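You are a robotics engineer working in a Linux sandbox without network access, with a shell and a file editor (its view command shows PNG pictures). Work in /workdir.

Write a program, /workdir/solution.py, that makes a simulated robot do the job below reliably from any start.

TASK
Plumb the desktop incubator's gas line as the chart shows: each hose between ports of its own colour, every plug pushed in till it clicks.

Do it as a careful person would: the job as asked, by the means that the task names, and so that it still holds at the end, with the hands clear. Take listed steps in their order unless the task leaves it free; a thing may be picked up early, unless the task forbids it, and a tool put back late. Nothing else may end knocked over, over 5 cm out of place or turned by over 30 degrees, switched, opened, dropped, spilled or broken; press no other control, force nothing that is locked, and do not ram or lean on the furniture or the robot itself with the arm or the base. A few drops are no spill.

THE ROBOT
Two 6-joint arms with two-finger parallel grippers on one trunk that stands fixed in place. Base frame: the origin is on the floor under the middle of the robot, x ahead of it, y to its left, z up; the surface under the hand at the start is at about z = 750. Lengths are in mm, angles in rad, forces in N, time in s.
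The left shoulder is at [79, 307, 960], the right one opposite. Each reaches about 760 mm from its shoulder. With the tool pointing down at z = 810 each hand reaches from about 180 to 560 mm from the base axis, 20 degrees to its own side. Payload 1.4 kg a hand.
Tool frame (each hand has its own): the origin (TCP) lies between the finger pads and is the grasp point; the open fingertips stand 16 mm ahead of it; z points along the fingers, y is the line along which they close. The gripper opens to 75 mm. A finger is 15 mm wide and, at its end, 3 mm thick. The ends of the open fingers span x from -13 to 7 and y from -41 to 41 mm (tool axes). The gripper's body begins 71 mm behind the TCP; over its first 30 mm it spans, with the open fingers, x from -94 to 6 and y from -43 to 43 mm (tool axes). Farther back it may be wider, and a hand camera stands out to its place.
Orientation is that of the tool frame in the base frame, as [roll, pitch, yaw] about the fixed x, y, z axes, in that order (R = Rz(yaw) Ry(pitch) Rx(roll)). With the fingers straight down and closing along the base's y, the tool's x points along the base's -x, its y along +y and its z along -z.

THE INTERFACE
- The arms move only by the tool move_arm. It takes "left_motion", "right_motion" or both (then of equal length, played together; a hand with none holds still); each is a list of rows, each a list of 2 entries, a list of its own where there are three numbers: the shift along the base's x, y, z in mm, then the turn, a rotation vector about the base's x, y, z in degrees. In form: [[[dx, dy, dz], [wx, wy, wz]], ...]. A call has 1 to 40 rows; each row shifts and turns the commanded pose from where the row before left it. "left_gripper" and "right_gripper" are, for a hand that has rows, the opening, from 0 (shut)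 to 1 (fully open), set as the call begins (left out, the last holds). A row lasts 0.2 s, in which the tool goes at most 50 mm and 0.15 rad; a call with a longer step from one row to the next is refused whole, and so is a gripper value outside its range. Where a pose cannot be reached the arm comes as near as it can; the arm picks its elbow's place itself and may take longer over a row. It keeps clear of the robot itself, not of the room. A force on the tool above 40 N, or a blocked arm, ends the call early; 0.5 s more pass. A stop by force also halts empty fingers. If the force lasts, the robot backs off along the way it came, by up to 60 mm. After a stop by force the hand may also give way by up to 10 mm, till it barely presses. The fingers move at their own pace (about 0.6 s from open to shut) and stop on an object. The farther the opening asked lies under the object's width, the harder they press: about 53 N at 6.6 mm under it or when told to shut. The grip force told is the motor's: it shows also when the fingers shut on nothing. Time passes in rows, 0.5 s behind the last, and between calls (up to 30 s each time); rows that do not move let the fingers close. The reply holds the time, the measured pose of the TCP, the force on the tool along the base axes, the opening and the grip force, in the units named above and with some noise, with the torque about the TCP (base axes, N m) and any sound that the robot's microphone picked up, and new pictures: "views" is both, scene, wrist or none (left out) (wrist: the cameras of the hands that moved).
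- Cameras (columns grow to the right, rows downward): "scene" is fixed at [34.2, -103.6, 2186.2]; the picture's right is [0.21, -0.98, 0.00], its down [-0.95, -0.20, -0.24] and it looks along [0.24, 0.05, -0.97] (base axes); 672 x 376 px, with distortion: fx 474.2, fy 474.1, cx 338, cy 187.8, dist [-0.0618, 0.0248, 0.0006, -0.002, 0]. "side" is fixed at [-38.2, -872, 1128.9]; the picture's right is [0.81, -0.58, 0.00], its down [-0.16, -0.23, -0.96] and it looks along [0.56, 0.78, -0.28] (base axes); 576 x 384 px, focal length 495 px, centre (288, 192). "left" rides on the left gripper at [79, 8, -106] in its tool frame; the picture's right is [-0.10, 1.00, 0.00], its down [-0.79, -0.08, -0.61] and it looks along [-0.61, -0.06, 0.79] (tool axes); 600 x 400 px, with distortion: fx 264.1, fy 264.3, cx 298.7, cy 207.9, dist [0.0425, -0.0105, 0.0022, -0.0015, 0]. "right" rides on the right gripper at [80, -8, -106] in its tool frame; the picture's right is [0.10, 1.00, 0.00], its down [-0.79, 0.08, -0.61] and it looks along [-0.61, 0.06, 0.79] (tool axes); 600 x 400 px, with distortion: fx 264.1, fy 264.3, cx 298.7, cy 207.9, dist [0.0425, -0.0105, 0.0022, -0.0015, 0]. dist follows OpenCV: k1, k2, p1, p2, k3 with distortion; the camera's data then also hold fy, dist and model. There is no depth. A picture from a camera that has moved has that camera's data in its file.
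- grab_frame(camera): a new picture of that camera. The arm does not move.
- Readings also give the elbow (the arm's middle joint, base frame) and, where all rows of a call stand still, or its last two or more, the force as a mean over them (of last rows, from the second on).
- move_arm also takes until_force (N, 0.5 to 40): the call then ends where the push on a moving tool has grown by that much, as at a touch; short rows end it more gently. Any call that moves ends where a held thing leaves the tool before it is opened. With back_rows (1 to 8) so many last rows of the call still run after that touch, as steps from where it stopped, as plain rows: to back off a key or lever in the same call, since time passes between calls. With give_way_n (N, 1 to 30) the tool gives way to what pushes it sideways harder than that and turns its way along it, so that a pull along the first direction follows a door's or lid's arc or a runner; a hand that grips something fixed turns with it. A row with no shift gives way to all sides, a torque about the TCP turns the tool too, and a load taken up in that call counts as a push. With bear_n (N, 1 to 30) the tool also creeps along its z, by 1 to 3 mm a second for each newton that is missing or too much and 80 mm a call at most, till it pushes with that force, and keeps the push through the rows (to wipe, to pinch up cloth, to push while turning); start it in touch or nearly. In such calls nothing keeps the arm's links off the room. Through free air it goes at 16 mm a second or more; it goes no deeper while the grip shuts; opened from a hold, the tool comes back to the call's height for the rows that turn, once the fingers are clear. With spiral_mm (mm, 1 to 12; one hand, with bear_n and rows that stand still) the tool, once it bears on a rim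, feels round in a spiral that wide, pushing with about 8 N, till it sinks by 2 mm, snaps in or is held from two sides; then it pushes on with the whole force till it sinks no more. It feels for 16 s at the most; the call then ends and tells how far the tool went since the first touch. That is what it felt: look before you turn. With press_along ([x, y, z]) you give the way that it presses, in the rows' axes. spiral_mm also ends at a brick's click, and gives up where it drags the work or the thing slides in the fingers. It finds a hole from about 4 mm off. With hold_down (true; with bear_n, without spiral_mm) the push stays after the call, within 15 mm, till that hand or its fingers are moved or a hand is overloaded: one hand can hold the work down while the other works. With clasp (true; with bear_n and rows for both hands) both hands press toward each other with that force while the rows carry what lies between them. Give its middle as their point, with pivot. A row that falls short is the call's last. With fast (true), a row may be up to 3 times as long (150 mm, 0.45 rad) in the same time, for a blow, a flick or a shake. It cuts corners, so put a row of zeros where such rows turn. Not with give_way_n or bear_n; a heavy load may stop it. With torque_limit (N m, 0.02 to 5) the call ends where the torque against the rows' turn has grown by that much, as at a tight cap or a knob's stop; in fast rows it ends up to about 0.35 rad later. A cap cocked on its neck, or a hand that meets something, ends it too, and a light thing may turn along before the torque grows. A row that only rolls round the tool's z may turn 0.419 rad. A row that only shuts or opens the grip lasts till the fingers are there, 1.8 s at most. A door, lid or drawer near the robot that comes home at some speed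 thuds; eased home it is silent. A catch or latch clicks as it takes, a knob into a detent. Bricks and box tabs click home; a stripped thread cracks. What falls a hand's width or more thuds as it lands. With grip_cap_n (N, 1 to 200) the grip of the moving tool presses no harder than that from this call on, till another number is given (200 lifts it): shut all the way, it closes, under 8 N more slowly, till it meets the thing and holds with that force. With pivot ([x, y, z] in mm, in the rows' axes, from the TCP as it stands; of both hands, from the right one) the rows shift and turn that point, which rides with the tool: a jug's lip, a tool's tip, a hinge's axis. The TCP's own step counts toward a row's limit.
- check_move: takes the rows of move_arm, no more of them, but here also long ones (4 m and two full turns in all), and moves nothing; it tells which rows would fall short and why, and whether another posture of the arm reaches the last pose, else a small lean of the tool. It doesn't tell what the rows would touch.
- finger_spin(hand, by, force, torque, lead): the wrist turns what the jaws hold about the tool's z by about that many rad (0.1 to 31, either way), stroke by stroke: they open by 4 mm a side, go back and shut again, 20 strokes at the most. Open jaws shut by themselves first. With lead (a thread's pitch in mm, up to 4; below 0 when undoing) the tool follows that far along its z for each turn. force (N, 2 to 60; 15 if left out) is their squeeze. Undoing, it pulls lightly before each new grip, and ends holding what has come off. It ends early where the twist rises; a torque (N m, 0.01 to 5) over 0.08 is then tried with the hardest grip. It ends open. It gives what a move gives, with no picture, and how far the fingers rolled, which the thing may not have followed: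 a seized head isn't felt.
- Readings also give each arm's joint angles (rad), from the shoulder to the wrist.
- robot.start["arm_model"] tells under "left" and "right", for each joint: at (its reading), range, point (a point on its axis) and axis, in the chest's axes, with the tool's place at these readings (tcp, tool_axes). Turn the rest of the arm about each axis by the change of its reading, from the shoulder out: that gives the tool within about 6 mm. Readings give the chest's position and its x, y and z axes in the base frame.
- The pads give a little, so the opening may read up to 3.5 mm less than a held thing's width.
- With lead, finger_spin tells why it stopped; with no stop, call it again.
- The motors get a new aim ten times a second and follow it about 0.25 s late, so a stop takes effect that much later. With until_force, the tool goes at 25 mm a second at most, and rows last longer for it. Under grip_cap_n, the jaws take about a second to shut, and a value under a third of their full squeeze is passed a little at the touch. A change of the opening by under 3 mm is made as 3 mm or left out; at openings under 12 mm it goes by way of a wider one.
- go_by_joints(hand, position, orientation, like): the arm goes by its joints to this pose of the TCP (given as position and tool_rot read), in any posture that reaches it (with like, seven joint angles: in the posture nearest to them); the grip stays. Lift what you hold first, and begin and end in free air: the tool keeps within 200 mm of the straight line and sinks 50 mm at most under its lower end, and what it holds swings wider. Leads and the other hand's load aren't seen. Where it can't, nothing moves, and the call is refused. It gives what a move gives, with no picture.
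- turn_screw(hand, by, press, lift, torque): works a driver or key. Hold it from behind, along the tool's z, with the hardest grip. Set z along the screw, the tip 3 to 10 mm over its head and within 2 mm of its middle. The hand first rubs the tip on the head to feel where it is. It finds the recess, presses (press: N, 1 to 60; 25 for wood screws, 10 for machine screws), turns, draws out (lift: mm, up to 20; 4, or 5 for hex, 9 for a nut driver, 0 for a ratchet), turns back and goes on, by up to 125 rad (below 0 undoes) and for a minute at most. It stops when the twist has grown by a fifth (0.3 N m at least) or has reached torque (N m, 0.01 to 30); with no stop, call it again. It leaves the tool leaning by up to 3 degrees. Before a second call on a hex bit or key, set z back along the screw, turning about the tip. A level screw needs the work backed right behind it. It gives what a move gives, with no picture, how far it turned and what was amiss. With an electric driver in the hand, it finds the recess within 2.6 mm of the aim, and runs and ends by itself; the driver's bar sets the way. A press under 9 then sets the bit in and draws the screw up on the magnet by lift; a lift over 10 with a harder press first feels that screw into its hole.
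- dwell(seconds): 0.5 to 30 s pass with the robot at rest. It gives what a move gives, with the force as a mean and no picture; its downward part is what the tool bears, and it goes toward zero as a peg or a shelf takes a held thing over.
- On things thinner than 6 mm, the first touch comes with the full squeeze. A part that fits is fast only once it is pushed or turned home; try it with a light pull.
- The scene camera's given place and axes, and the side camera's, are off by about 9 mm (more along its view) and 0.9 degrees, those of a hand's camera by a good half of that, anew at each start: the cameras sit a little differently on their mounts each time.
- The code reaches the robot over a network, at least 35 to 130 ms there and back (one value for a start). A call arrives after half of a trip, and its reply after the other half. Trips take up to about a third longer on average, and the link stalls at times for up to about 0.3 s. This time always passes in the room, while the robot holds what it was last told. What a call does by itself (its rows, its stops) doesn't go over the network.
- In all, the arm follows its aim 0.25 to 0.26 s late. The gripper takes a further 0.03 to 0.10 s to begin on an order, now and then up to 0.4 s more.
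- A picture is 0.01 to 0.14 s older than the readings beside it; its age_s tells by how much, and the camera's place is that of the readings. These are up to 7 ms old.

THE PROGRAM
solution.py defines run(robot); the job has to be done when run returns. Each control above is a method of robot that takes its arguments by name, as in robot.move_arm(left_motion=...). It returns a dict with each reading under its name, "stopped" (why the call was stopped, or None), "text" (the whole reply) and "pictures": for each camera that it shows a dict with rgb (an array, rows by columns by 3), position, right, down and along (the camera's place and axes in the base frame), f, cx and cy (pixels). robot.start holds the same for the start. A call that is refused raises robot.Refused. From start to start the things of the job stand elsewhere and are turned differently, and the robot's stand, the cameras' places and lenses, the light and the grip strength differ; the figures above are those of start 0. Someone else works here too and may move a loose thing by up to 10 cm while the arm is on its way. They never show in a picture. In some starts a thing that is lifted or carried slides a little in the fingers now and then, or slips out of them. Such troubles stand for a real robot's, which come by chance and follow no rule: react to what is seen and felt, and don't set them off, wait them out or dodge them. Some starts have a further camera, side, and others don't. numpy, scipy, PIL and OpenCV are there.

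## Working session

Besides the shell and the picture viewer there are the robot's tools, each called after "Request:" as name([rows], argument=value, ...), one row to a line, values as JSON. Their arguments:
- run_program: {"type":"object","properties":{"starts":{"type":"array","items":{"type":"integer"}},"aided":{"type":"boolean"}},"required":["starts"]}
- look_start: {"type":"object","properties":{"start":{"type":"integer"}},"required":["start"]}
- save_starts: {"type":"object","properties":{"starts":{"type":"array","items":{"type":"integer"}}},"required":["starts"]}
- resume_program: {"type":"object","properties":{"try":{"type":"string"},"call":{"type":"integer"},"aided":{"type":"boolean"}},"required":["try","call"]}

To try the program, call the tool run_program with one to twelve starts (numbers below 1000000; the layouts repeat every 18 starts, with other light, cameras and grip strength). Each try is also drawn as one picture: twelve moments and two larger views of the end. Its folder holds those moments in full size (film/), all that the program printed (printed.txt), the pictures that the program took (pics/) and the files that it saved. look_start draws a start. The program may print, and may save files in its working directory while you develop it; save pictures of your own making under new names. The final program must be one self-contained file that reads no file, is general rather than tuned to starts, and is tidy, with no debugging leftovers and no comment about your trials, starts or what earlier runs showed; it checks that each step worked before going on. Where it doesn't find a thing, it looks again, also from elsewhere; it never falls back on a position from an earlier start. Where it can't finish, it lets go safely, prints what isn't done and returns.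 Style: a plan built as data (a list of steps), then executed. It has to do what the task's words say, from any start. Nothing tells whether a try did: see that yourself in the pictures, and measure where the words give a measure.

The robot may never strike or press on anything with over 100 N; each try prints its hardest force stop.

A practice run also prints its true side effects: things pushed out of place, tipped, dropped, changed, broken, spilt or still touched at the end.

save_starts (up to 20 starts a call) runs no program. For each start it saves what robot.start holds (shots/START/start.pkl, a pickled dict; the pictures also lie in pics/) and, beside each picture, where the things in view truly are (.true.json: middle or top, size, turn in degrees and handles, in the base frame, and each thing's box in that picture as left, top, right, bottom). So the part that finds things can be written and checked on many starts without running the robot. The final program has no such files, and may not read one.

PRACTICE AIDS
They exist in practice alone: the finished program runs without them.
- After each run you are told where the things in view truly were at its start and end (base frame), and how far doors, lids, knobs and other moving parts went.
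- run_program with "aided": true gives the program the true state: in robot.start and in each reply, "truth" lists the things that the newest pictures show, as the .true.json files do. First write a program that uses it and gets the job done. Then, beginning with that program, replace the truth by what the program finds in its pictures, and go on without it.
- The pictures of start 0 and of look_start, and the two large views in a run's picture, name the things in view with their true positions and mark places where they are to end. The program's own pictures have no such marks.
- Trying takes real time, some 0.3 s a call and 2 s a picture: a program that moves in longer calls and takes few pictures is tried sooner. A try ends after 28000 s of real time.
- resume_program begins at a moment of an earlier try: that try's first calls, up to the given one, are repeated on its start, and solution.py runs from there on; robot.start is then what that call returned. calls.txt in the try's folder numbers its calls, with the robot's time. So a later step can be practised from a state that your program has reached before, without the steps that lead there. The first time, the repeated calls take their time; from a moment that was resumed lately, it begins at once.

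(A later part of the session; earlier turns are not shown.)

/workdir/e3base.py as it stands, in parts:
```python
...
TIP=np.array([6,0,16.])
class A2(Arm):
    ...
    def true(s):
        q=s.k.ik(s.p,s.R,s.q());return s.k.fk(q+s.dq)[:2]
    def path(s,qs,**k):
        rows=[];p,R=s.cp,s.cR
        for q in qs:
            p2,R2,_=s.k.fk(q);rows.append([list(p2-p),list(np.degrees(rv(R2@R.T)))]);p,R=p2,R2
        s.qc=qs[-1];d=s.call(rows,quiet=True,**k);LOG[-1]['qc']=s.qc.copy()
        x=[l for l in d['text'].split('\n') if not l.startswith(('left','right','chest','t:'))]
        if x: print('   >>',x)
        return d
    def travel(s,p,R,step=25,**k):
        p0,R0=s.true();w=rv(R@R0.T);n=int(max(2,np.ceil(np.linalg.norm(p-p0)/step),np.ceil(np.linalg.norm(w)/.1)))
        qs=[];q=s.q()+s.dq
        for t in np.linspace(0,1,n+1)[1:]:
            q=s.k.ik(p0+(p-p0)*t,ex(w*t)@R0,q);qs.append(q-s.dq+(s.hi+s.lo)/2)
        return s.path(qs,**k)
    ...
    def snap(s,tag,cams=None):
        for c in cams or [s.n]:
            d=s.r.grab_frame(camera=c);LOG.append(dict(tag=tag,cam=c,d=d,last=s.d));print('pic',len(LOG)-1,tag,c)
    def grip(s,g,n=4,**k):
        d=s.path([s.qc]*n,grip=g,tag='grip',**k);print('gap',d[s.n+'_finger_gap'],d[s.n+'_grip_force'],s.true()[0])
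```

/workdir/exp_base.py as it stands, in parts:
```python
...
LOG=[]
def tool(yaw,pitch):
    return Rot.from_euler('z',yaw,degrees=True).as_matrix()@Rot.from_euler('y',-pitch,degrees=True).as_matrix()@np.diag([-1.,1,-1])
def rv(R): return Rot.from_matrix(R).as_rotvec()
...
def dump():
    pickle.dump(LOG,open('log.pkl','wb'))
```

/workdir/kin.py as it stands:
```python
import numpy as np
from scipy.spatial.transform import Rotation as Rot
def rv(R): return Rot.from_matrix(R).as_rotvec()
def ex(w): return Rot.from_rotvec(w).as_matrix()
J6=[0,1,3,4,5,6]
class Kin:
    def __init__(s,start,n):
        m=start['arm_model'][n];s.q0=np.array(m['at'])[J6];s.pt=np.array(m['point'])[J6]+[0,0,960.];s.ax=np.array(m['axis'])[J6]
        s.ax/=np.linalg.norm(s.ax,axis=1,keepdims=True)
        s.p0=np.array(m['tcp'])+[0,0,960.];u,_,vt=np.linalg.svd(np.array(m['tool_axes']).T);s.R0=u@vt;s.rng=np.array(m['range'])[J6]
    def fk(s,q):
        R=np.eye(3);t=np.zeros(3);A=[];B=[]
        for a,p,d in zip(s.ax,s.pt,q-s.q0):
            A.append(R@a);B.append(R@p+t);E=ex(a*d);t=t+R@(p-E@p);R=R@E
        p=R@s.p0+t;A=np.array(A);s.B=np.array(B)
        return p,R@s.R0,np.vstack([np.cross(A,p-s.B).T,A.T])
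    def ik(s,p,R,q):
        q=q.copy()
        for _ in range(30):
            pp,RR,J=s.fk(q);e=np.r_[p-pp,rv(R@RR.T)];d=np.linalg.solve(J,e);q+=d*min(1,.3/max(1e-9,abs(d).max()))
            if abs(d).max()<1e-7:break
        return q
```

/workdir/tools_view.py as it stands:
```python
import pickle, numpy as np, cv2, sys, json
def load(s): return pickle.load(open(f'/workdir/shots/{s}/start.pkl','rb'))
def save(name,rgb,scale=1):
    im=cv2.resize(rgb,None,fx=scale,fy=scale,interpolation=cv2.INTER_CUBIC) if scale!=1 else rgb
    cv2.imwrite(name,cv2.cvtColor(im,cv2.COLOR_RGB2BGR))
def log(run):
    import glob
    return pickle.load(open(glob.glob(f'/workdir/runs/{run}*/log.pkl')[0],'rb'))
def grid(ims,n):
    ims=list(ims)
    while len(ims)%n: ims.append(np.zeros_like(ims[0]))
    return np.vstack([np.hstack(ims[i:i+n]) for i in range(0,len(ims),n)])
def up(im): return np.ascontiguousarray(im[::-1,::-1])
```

Request:
run_program(starts=[0], aided=true)

```text
start 0: the program crashed; ended at 37 s after 25 calls; force stops 0; side effects: gashose blue1 a is still touched; picture: runs/004_start0/film.png
truly, at the start (base frame, mm): black gas hose middle [296.0, 367.0, 753.0]; black hose plug middle [410.0, 384.0, 758.0], turned -97.0 degrees; black hose plug middle [404.0, 325.0, 758.0], turned -97.0 degrees; black gas hose middle [252.0, 131.0, 753.0]; black hose plug middle [361.0, 94.0, 758.0], turned -124.0 degrees; black hose plug middle [328.0, 44.0, 758.0], turned -124.0 degrees; yellow gas hose middle [349.0, 232.0, 753.0]; yellow hose plug middle [465.0, 207.0, 758.0], turned -117.0 degrees; yellow hose plug middle [438.0, 153.0, 758.0], turned -117.0 degrees; blue gas hose middle [349.0, -29.0, 753.0]; blue hose plug middle [467.0, -14.0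, 758.0], turned -97.0 degrees; blue hose plug middle [460.0, -74.0, 758.0], turned -97.0 degrees; green gas hose middle [255.0, -294.0, 753.0]; green hose plug middle [360.0, -246.0, 758.0], turned -80.0 degrees; green hose plug middle [370.0, -305.0, 758.0], turned -80.0 degrees; blue gas hose middle [330.0, -429.0, 753.0]
truly, at the end (base frame, mm): black gas hose middle [296.0, 367.0, 753.0]; black hose plug middle [410.0, 384.0, 758.0], turned -97.0 degrees; black hose plug middle [404.0, 325.0, 758.0], turned -97.0 degrees; black gas hose middle [252.0, 131.0, 753.0]; black hose plug middle [361.0, 94.0, 758.0], turned -124.0 degrees; black hose plug middle [328.0, 44.0, 758.0], turned -124.0 degrees; yellow gas hose middle [349.0, 232.0, 753.0]; yellow hose plug middle [465.0, 207.0, 758.0], turned -117.0 degrees; yellow hose plug middle [438.0, 153.0, 758.0], turned -117.0 degrees; blue gas hose middle [350.0, 15.0, 763.0]; blue hose plug middle [461.0, 70.0, 787.0], turned -90.0 degrees; blue hose plug middle [458.0, -71.0, 758.0], turned -115.0 degrees; green gas hose middle [255.0, -294.0, 753.0]; green hose plug middle [360.0, -246.0, 758.0], turned -80.0 degrees; green hose plug middle [370.0, -305.0, 758.0], turned -80.0 degrees; blue gas hose middle [330.0, -429.0, 753.0]
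 -13.6 -11.5 -10.4] F [-0.9, -1.8, 0.1]
at 1 t 20.1 err [2.4 1.6 3.1] [ 0.2 -0.3 -0.1] q [  0.1  -0.6 -14.7   9.4   0.6  -0.2] hi [10.8 24.1 11.3 11.9 15.  11.4] lo [ -9.1 -21.5 -10.5 -13.6 -11.5 -10.3] F [1.5, 1.4, 0.3]
at 2 t 21.5 err [2.4 1.2 2.2] [ 0.3 -0.3 -0.1] q [-1.9 -0.6 -8.7  0.4  0.6 -0.2] hi [10.8 24.1 19.3 11.9 15.  11.4] lo [ -9.1 -21.5 -10.5 -13.9 -11.5 -10.3] F [0.9, 1.5, 1.1]
pic 14 at right
gap 14.5 53.5 [462.5 -11.1 771.3]
pic 16 shut right
G [ 3.  -2.4 13.8]
lift 0 t 26.1 err [-1.7 -1.1 -6. ] [-0.6  0.4 -0.1] q [ 1.7 12.3  2.5 -4.7  4.4  0.5] hi [ 9.1 24.1 16.7 16.7 10.6 10.9] lo [ -9.1 -29.5 -10.5 -13.9 -11.5 -10.3] F [0.3, 0.7, -0.6]
pic 18 lift right
front 0 t 30.3 err [-1.6 -4.3 -1.6] [-0.4  0.4 -0.4] q [-2.1 -5.  12.7  2.7  0.9  2.7] hi [11.2 29.1 16.7 14.  10.6 10.9] lo [ -9.1 -29.5 -18.5 -13.9 -12.4 -13. ] F [-1.3, -1.6, 0.2]
front 1 t 31.7 err [ 0.4 -0.  -1. ] [-0.1 -0.1  0.1] q [ 0.9  2.  -1.3 -2.3  1.9 -0.3] hi [10.3 27.1 16.7 14.  10.6 10.9] lo [ -9.1 -29.5 -17.3 -11.6 -12.4 -12.8] F [-0.2, 1.0, -1.5]
front 2 t 33.2 err [-0.8 -0.8 -1.5] [-0.2  0.2  0.1] q [-0.1  2.   0.7  0.7 -1.1 -0.3] hi [10.3 27.1 16.  13.3 10.6 10.9] lo [ -9.1 -31.6 -17.3 -11.6 -11.4 -12.8] F [1.7, 1.6, -0.2]
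front 3 t 34.6 err [-0.9 -0.6 -1.5] [-0.2  0.2  0.1] q [-0.1  2.   0.7  2.7 -1.1 -0.3] hi [10.3 27.1 16.  13.3 11.7 10.9] lo [ -9.1 -33.6 -17.3 -11.6 -11.4 -12.8] F [-1.6, -2.1, -1.1]
Traceback (most recent call last):
  File "solution.py", line 106, in run
    L.travel(np.array([440,170,860.]),tool(-75,25));L.travel(np.array([465,135,815.]),tool(-85,28),step=12)
                                                    ~~~~~~~~^^^^^^^^^^^^^^^^^^^^^^^^^^^^^^^^^^^^^^^^^^^^^^^
  File "solution.py", line 75, in travel
    return s.path(qs,**k)
           ~~~~~~^^^^^^^^
  File "solution.py", line 66, in path
    s.qc=qs[-1];d=s.call(rows,quiet=True,**k);LOG[-1]['qc']=s.qc.copy()
                  ~~~~~~^^^^^^^^^^^^^^^^^^^^^
  File "solution.py", line 15, in call
    d=s.r.move_arm(**a,**k);s.read(d)
Refused: row 1 steps farther than a row can; nothing moved
```

```bash
cd /workdir; head -12 runs/004_start0/printed.txt | cut -c1-220; python3 -c "
from tools_view import *
L=log('004')
for e in L[-2:]: print(e['cp'],e['d'][e['arm']+'_position'],e['d']['text'][-200:])
save('tmp/a.png',grid([up(e['d']['pictures'][e['cam']]['rgb'])[70:340,150:450] for e in L if 'cam' in e],2),2.6)
"
```

```text
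above 0 t 8.6 err [2.3 0.6 3.5] [ 0.2 -0.4 -0.2] q [-0.5 -2.9 -6.6  3.1  2.2  3.2] hi [10.5 22.9 20.  20.  13.8 16.8] lo [-10.  -20.  -13.4 -23.1 -16.  -20. ] F [1.6, 1.9, 0.6]
above 1 t 10.1 err [ 0.9 -0.3 -0.5] [-0.1  0.   0.3] q [-2.5  2.1 -1.6 -1.9 -2.8 -5.8] hi [10.5 20.8 21.6 20.  13.8 16.8] lo [-10.  -20.  -13.4 -21.3 -13.2 -14.2] F [0.6, 0.5, 0.8]
above 2 t 11.5 err [-2.4 -3.4 -3. ] [-0.5  0.5 -0.3] q [-0.5  2.1  7.4  7.1  2.2  5.2] hi [11.  20.8 14.2 12.9 11.7 11.6] lo [-10.  -22.1 -13.4 -21.3 -13.2 -14.2] F [-0.6, -1.4, -0.7]
pic 7 above right
near 0 t 13.9 err [-1.2  0.9  1.4] [0.1 0.1 0.2] q [ 1.5 -3.9 -1.1  6.9 -1.7  1.2] hi [11.  24.7 14.2 12.9 11.7 11.6] lo [-11.5 -22.1 -12.3 -28.2 -11.5 -15.4] F [-0.6, -0.1, -0.3]
near 1 t 15.3 err [2.  2.  0.9] [ 0.4 -0.5  0.3] q [ -0.5  -0.9   2.9 -14.1  -1.7  -6.8] hi [11.  25.6 11.3 12.9 13.3 11.6] lo [-11.  -22.1 -12.3 -20.2 -11.5  -8.6] F [-2.6, -1.6, -0.5]
near 2 t 16.8 err [0.3 1.6 0.3] [ 0.3 -0.3  0.1] q [ 1.5 -0.9  2.9 -7.1 -1.7  0.2] hi [11.  25.6 11.3 19.9 15.  11.4] lo [-11.  -22.1 -15.2 -20.2 -11.5  -8.6] F [-1.9, -2.5, 0.7]
at 0 t 18.6 err [ 0.5 -0.6 -0.9] [ 0.2 -0.1 -0.1] q [-1.9  1.4  3.3 -6.6  0.6  1.8] hi [11.  24.1 11.3 19.9 15.  11.4] lo [ -9.1 -22.1 -18.5 -13.6 -11.5 -10.4] F [-0.9, -1.8, 0.1]
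at 1 t 20.1 err [2.4 1.6 3.1] [ 0.2 -0.3 -0.1] q [  0.1  -0.6 -14.7   9.4   0.6  -0.2] hi [10.8 24.1 11.3 11.9 15.  11.4] lo [ -9.1 -21.5 -10.5 -13.6 -11.5 -10.3] F [1.5, 1.4, 0.3]
at 2 t 21.5 err [2.4 1.2 2.2] [ 0.3 -0.3 -0.1] q [-1.9 -0.6 -8.7  0.4  0.6 -0.2] hi [10.8 24.1 19.3 11.9 15.  11.4] lo [ -9.1 -21.5 -10.5 -13.9 -11.5 -10.3] F [0.9, 1.5, 1.1]
pic 14 at right
gap 14.5 53.5 [462.5 -11.1 771.3]
[450.18245071  64.01603815 803.50752918] [449.3, 62.9, 800.8] ight_elbow: [223.0, -129.7, 1113.2]
right joints allow a turn about the tool's z of: [1.222, -0.524]
chest position: [-0.1, -0.0, 960.0]
chest axes: [[1.0, 0.0, 0.0], [0.0, 1.0, 0.0], [0.0, 0.0, 1.0]]
[436.08489112 170.12363115 858.70120805] [412.2, 205.6, 883.6] .77]
right_elbow: [223.0, -129.7, 1113.2]
left joints allow a turn about the tool's z of: [0.0, 0.0]
chest position: [-0.1, -0.0, 960.0]
chest axes: [[1.0, 0.0, 0.0], [0.0, 1.0, 0.0], [0.0, 0.0, 1.0]]
```

View /workdir/tmp/a.png

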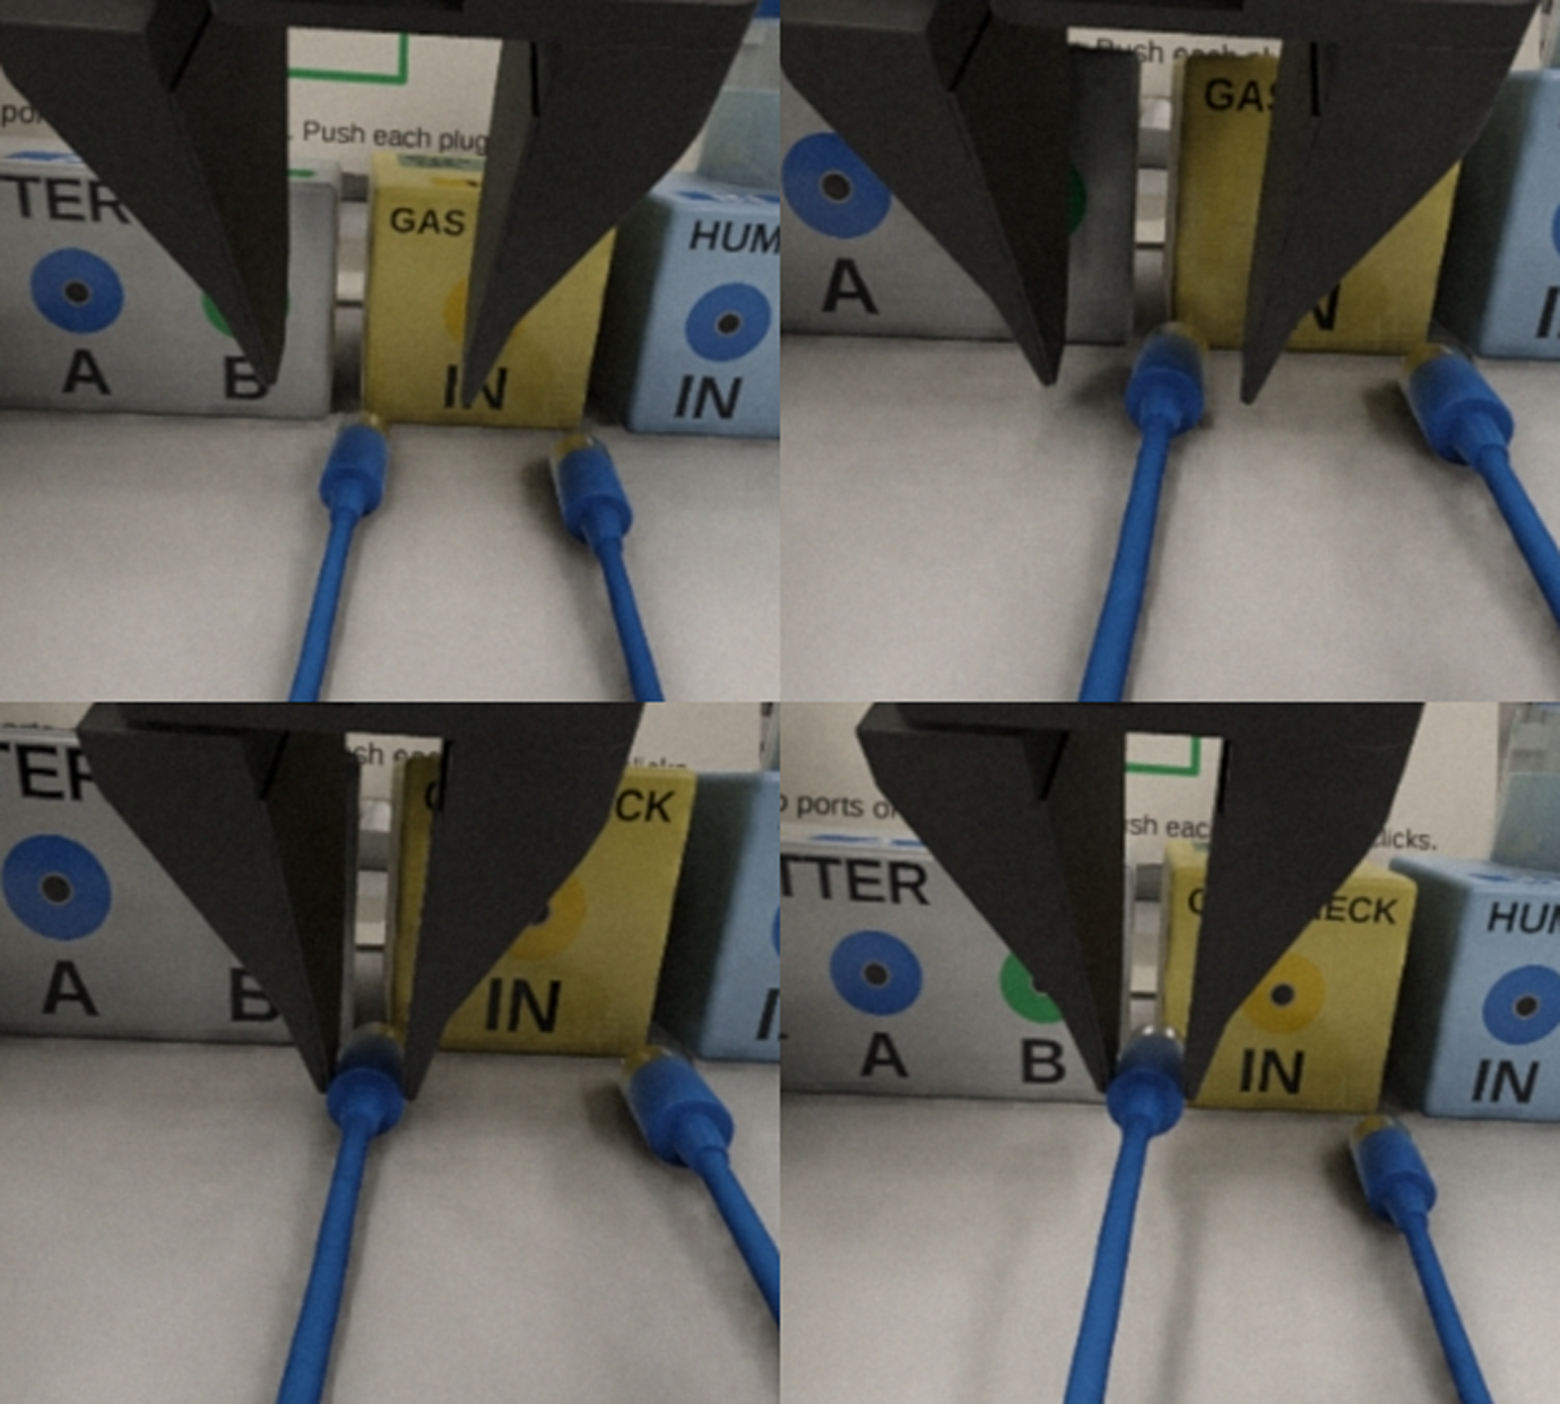

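```bash
cd /workdir; cat > e4.py <<'EOF'
def run(robot):
    LOG.append(dict(tag='start',d=robot.start))
    R=A2(robot,'right')
    try:
      R.travel(np.array([420,-300,900.]),tool(0,32))
      for p in ([440,-100,860.],):
        R.travel(np.array(p),tool(0,32));q0=R.qc.copy();u=np.array([1,1,-1,1,1,1])*1e-3
        def to(a,tag,n=1):
            R.path([q0+u*a]*n,tag=tag)
        for a in (60,0):
            to(a,'big')
            for i in range(7): to(a,'wait')
        for a in list(range(0,90,3))+list(range(90,-3,-3)): to(a,'stair')
        for a in list(range(0,70,1)): to(a,'fine')
        for a in (90,30,85,35,80,40,78,42,76,44,74,46,72,48,70,50,68,52,60): to(a,'swing')
    finally:
        dump()
EOF
cat exp_base.py kin.py e3base.py e4.py > solution.py
```

```text
(no output)
```

Request:
run_program(starts=[1])

```text
start 1: the program ran to its end; ended at 141 s after 168 calls; force stops 0; side effects: none; picture: runs/005_start1/film.png
truly, at the start (base frame, mm): black gas hose middle [356.0, 394.0, 753.0]; black hose plug middle [470.0, 375.0, 758.0], turned -115.0 degrees; black hose plug middle [445.0, 320.0, 758.0], turned -115.0 degrees; black gas hose middle [298.0, 77.0, 756.0]; black hose plug middle [375.0, 157.0, 758.0], turned -61.0 degrees; black hose plug middle [406.0, 120.0, 759.0], turned -52.0 degrees; yellow gas hose middle [332.0, 223.0, 753.0]; yellow hose plug middle [444.0, 262.0, 758.0], turned -85.0 degrees; yellow hose plug middle [449.0, 202.0, 758.0], turned -85.0 degrees; blue gas hose middle [312.0, 45.0, 755.0]; blue hose plug middle [432.0, 39.0, 758.0], turned -110.0 degrees; blue hose plug middle [404.0, -39.0, 758.0], turned -120.0 degrees; green gas hose middle [332.0, -58.0, 753.0]; green hose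 plug middle [446.0, -80.0, 758.0], turned -116.0 degrees; green hose plug middle [420.0, -134.0, 758.0], turned -116.0 degrees; blue gas hose middle [361.0, -438.0, 753.0]
truly, at the end (base frame, mm): black gas hose middle [356.0, 394.0, 753.0]; black hose plug middle [470.0, 375.0, 758.0], turned -115.0 degrees; black hose plug middle [445.0, 320.0, 758.0], turned -115.0 degrees; black gas hose middle [298.0, 77.0, 756.0]; black hose plug middle [375.0, 157.0, 758.0], turned -61.0 degrees; black hose plug middle [406.0, 120.0, 759.0], turned -52.0 degrees; yellow gas hose middle [332.0, 223.0, 753.0]; yellow hose plug middle [444.0, 262.0, 758.0], turned -85.0 degrees; yellow hose plug middle [449.0, 202.0, 758.0], turned -85.0 degrees; blue gas hose middle [312.0, 45.0, 755.0]; blue hose plug middle [432.0, 39.0, 758.0], turned -110.0 degrees; blue hose plug middle [404.0, -39.0, 758.0], turned -120.0 degrees; green gas hose middle [332.0, -58.0, 753.0]; green hose plug middle [446.0, -80.0, 758.0], turned -116.0 degrees; green hose plug middle [420.0, -134.0, 758.0], turned -116.0 degrees; blue gas hose middle [361.0, -438.0, 753.0]
```

```bash
cd /workdir; cat >> tools_view.py <<'EOF'
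def plot(series,w=900,h=260,ylim=None,xs=None,title=''):
    im=np.full((h,w,3),255,np.uint8);cols=[(200,0,0),(0,130,0),(0,0,220),(200,120,0),(150,0,150),(0,150,150),(0,0,0)]
    lo,hi=ylim or (min(map(np.min,series)),max(map(np.max,series)))
    st=10**np.floor(np.log10((hi-lo)/2.5))
    for y in np.arange(np.ceil(lo/st)*st,hi,st):
        v=int(h-8-(y-lo)/(hi-lo)*(h-16));cv2.line(im,(30,v),(w,v),(225,225,225));cv2.putText(im,f'{y:g}',(0,v+3),0,.35,(0,0,0))
    for s,c in zip(series,cols):
        x=np.arange(len(s)) if xs is None else np.array(xs);x=(x-x.min())/(x.max()-x.min())*(w-40)+35
        P=np.c_[x,h-8-(np.array(s)-lo)/(hi-lo)*(h-16)].astype(np.int32);cv2.polylines(im,[P],False,c,1,cv2.LINE_AA)
        for p in P: cv2.circle(im,tuple(map(int,p)),1,c,-1)
    cv2.putText(im,title,(40,14),0,.5,(0,0,0));return im
EOF
python3 -c "
from kin import *; from tools_view import *
L=log('005');k=Kin(L[0]['d'],'right');Q=[];C=[]
for e in L[2:]:
    d=e['d'];Q.append(k.ik(np.array(d['right_position']),Rot.from_euler('xyz',d['right_tool_rot']).as_matrix(),e['qc']));C.append(e['qc'])
Q=(np.array(Q)-C[0])*1000;C=(np.array(C)-C[0])*1000
save('tmp/a.png',grid([plot([C[:,j],Q[:,j],Q[:,j]-C[:,j]],title=f'j{j}',h=380) for j in range(6)],2))
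"
```

```text
(no output)
```

View /workdir/tmp/a.png

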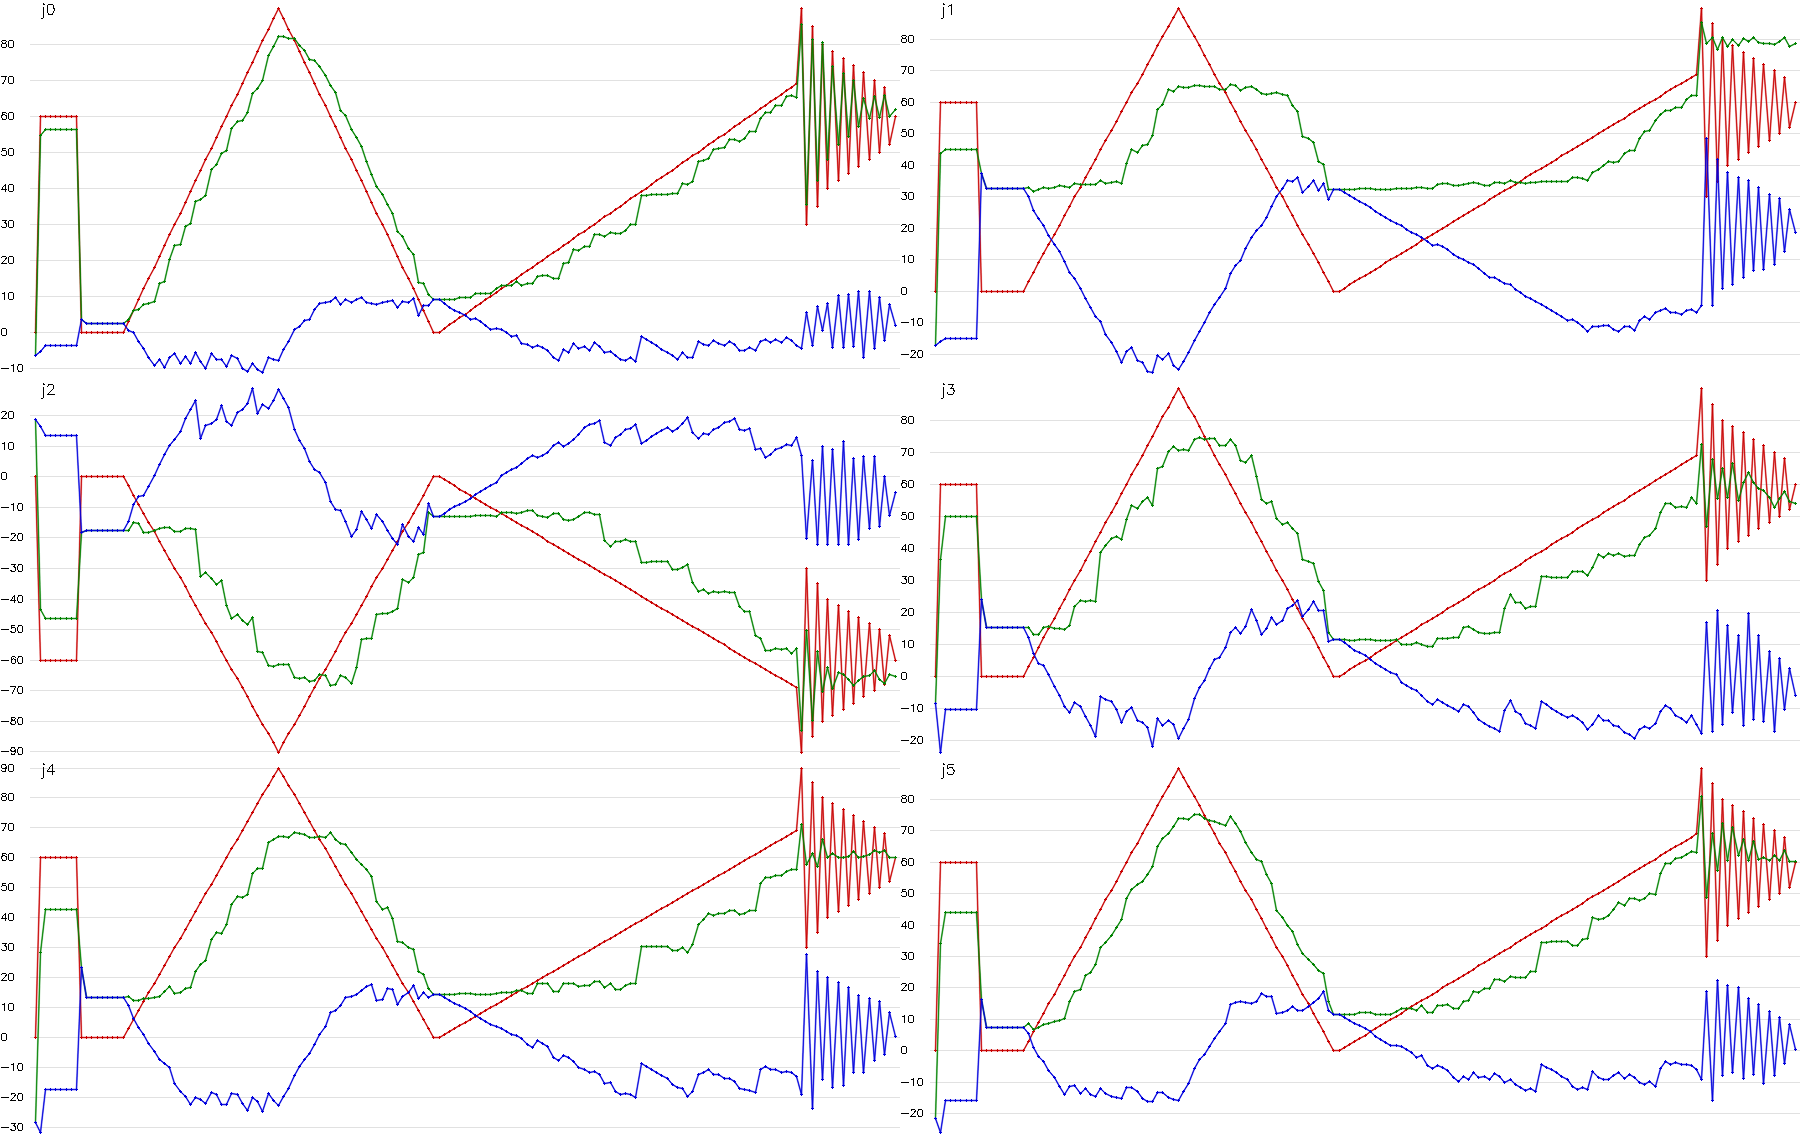

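```bash
cd /workdir; cat >> e3base.py <<'EOF'
    def settle(s,p,R,n=3,tag='',tol=.8,**k):
        qd=s.k.ik(p,R,s.q()+s.dq)-s.dq
        D=np.array([8,24,-20,18,17,15])*1e-3
        if not hasattr(s,'bias'): s.bias=np.zeros(6)
        for i in range(n):
            q=qd+s.bias;m=int(np.ceil(np.linalg.norm(p-s.true()[0])/8))
            seq=[a*(-1)**i for i,a in enumerate(np.linspace(1.7,.7,10)) for _ in range(2)]
            s.path(list(np.linspace(s.qc,q,m+1)[1:])+[q+D*a for a in seq]+[q],tag=tag,**k)
            r=qd-s.k.ik(s.p,s.R,s.q());s.bias+=.7*np.clip(r,-.015,.015)
            pp,RR=s.true();print(tag,i,'t',s.d['t'],'err',pp-p,np.degrees(rv(RR@R.T)),'q',-1000*r,'bias',1000*s.bias,'F',s.d[s.n+'_ft_force'])
            if np.linalg.norm(pp-p)<tol: break
    def show(s,tag,G,port):
        p,R=s.true();ax=R@tool(0,32).T[:,0];q=s.k.ik(s.p,s.R,s.q())
        print(tag,'t',s.d['t'],'c',p+R@G-port,'tip',p+R@G+24*ax-port,'rot',np.degrees(rv(R@tool(0,32).T)),'lag',1000*(q-s.qc),'F',s.d[s.n+'_ft_force'],s.d[s.n+'_wrist_torque'],s.d[s.n+'_finger_gap'],s.d['stopped'])
EOF
cat > e5.py <<'EOF'
def run(robot):
    LOG.append(dict(tag='start',d=robot.start))
    L,R=A2(robot,'left'),A2(robot,'right')
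    try:
        L.travel(np.array([400,330,930.]),tool(-30,20))
        R.travel(np.array([400,-60,900.]),tool(0,32),grip=.42)
        c=np.array([467,-14,758.]);Q=tool(-7,32);ax=np.array([np.cos(np.radians(-7)),np.sin(np.radians(-7)),0])
        g=c-1*ax+[0,0,-8]-Q@TIP
        R.travel(g+[-15,0,50],Q);R.settle(g+[-8,0,20],Q,tag='above')
        R.settle(g+[0,0,1],Q,tag='at',n=2);R.snap('at')
        R.grip(0);R.snap('shut')
        p,Q=R.true();G=(c-p)@Q;G[1]=0;print('G',G)
        R.travel(p+[-20,0,45],Q,step=12)
        port=np.array([505.8,66,789.7]);Q=tool(0,32)
        R.travel(port-[50,0,-8]-Q@G,Q,step=12);R.settle(port-[45,0,0]-Q@G,Q,n=3,tag='front')
        L.travel(np.array([440,270,860.]),tool(-60,25));L.travel(np.array([455,230,820.]),tool(-70,28),step=12)
        R.snap('front',['right','left'])
        R.settle(port-[32,0,0]-Q@G,Q,n=4,tag='close');R.snap('close',['right','left']);R.show('close',G,port)
        q=R.k.ik(port-[32,0,0]-Q@G,Q,R.q())-R.dq+R.bias
        _,_,J=R.k.fk(q);u=np.linalg.solve(J,[1,0,0,0,0,0]);print('u',u*1000)
        for i in range(1,22):
            R.path([q+u*3*i]*2,tag='push');R.show(f'push{i}',G,port)
            if i%5==0: R.snap('push',['right','left'])
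            if R.d['right_ft_force'][0]<-30 or R.d['stopped']: break
        R.snap('push',['right','left','side'])
        for i in range(i,0,-2):
            R.path([q+u*3*i]*2,tag='back');R.show(f'back{i}',G,port)
        R.snap('end',['right','left'])
    finally:
        dump()
EOF
cat exp_base.py kin.py e3base.py e5.py > solution.py
```

```text
(no output)
```

Request:
run_program(starts=[0], aided=true)

```text
start 0: the program ran to its end; ended at 114 s after 71 calls; force stops 0; side effects: gashose blue1 a is still touched; picture: runs/006_start0/film.png
truly, at the start (base frame, mm): black gas hose middle [296.0, 367.0, 753.0]; black hose plug middle [410.0, 384.0, 758.0], turned -97.0 degrees; black hose plug middle [404.0, 325.0, 758.0], turned -97.0 degrees; black gas hose middle [252.0, 131.0, 753.0]; black hose plug middle [361.0, 94.0, 758.0], turned -124.0 degrees; black hose plug middle [328.0, 44.0, 758.0], turned -124.0 degrees; yellow gas hose middle [349.0, 232.0, 753.0]; yellow hose plug middle [465.0, 207.0, 758.0], turned -117.0 degrees; yellow hose plug middle [438.0, 153.0, 758.0], turned -117.0 degrees; blue gas hose middle [349.0, -29.0, 753.0]; blue hose plug middle [467.0, -14.0, 758.0], turned -97.0 degrees; blue hose plug middle [460.0, -74.0, 758.0], turned -97.0 degrees; green gas hose middle [255.0, -294.0, 753.0]; green hose plug middle [360.0, -246.0, 758.0], turned -80.0 degrees; green hose plug middle [370.0, -305.0, 758.0], turned -80.0 degrees; blue gas hose middle [330.0, -429.0, 753.0]
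truly, at the end (base frame, mm): black gas hose middle [296.0, 367.0, 753.0]; black hose plug middle [410.0, 384.0, 758.0], turned -97.0 degrees; black hose plug middle [404.0, 325.0, 758.0], turned -97.0 degrees; black gas hose middle [252.0, 131.0, 753.0]; black hose plug middle [361.0, 94.0, 758.0], turned -124.0 degrees; black hose plug middle [328.0, 44.0, 758.0], turned -124.0 degrees; yellow gas hose middle [349.0, 232.0, 753.0]; yellow hose plug middle [465.0, 207.0, 758.0], turned -117.0 degrees; yellow hose plug middle [438.0, 153.0, 758.0], turned -117.0 degrees; blue gas hose middle [356.0, 21.0, 760.0]; blue hose plug middle [476.0, 60.0, 774.0], turned -90.0 degrees; blue hose plug middle [455.0, -68.0, 758.0], turned -118.0 degrees; green gas hose middle [255.0, -294.0, 753.0]; green hose plug middle [360.0, -246.0, 758.0], turned -80.0 degrees; green hose plug middle [370.0, -305.0, 758.0], turned -80.0 degrees; blue gas hose middle [330.0, -429.0, 753.0]
3.3   3.3] tip [-0.5  4.7  0.6] rot [-1.2  6.3  3.4] lag [ 48.5 -30.4  26.3 115.6 -63.4  10.4] F [-14.6, -6.0, 2.9] [0.03, -0.07, -0.08] 15.0 None
push20 t 100.8 c [-24.1   3.2   2.9] tip [-0.3  4.6 -0. ] rot [-1.5  7.   3.6] lag [ 50.6 -21.3   6.9 137.1 -67.6  10.5] F [-15.9, -6.7, 2.6] [0.02, -0.07, -0.05] 15.0 None
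pic 53 push right
pic 54 push left
push21 t 102.2 c [-23.9   3.    2.7] tip [-0.2  4.6 -0.3] rot [-1.3  7.3  3.8] lag [ 52.4 -28.3  19.9 133.5 -72.9  10.7] F [-13.6, -4.5, 3.3] [0.03, -0.05, -0.04] 15.0 None
pic 56 push right
pic 57 push left
pic 58 push side
back21 t 103.6 c [-23.9   3.    2.7] tip [-0.2  4.6 -0.3] rot [-1.2  7.3  3.9] lag [ 51.9 -30.7  24.5 129.7 -74.6   9.9] F [-14.5, -4.9, 1.3] [-0.01, -0.06, -0.02] 15.0 None
back19 t 104.6 c [-24.4   3.    2.8] tip [-0.7  4.6 -0.2] rot [-1.2  7.3  3.9] lag [ 44.2 -14.3  -6.5 141.7 -77.5   2.3] F [-8.2, 0.7, 2.1] [0.02, -0.05, -0.04] 15.0 None
back17 t 105.7 c [-24.9   2.7  -1.5] tip [-1.2  4.2 -4.5] rot [-1.2  7.   3.8] lag [ 37.   -0.2 -14.6 130.4 -77.3  -3.6] F [-3.5, 5.2, 3.3] [0.0, 0.08, 0.01] 15.0 None
back15 t 106.7 c [-25.2   2.2  -7.3] tip [ -1.5   3.8 -10.1] rot [-1.2  6.9  3.8] lag [ 29.1  17.5 -24.2 117.2 -78.4 -12. ] F [-1.3, 3.5, 2.3] [0.03, 0.11, 0.03] 15.0 None
back13 t 107.8 c [-25.8  -0.5 -16.5] tip [ -2.    0.8 -19.3] rot [-1.4  6.5  3.2] lag [ 20.6  32.8 -14.2  89.4 -71.7 -13.8] F [2.5, 6.1, 1.2] [-0.03, 0.11, 0.07] 15.0 None
back11 t 108.8 c [-26.2  -1.7 -20.8] tip [ -2.4  -0.7 -23.4] rot [-1.5  6.1  2.6] lag [ 13.8  46.7 -21.3  77.6 -64.9 -11.9] F [3.6, 6.2, -0.3] [0.02, 0.09, 0.07] 15.0 None
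back9 t 109.8 c [-26.6  -1.5 -21. ] tip [ -2.7  -0.6 -23.3] rot [-1.   5.5  2.3] lag [  6.6  49.  -20.6  60.4 -65.5 -13.8] F [4.7, 7.3, -0.6] [0.04, 0.11, 0.11] 15.0 None
back7 t 110.9 c [-27.3  -3.2 -20.8] tip [ -3.3  -2.5 -22.7] rot [-1.2  4.4  1.7] lag [  2.8  47.9 -13.6  43.6 -48.5 -12.9] F [4.3, 6.6, -2.0] [-0.01, 0.09, 0.05] 15.0 None
back5 t 111.9 c [-29.   -4.9 -18.3] tip [ -5.1  -4.5 -19.8] rot [-1.3  3.7  1.1] lag [ -1.2  45.2 -14.5  40.5 -36.2 -10.8] F [4.0, 6.3, -1.0] [-0.03, 0.11, 0.1] 15.0 None
back3 t 113.0 c [-29.5  -5.9 -17.3] tip [ -5.6  -5.6 -18.5] rot [-1.3  2.8  0.7] lag [ -6.1  48.1 -19.   31.  -25.6 -13. ] F [5.8, 5.4, -2.0] [-0.04, 0.12, 0.05] 15.0 None
back1 t 114.0 c [-29.8  -6.9 -12.9] tip [ -5.9  -6.7 -13.7] rot [-1.3  1.9  0.4] lag [-11.6  44.3 -24.4  26.7 -16.2 -17.5] F [5.6, 5.1, -2.4] [-0.02, 0.08, 0.05] 15.0 None
pic 70 end right
pic 71 end left
```

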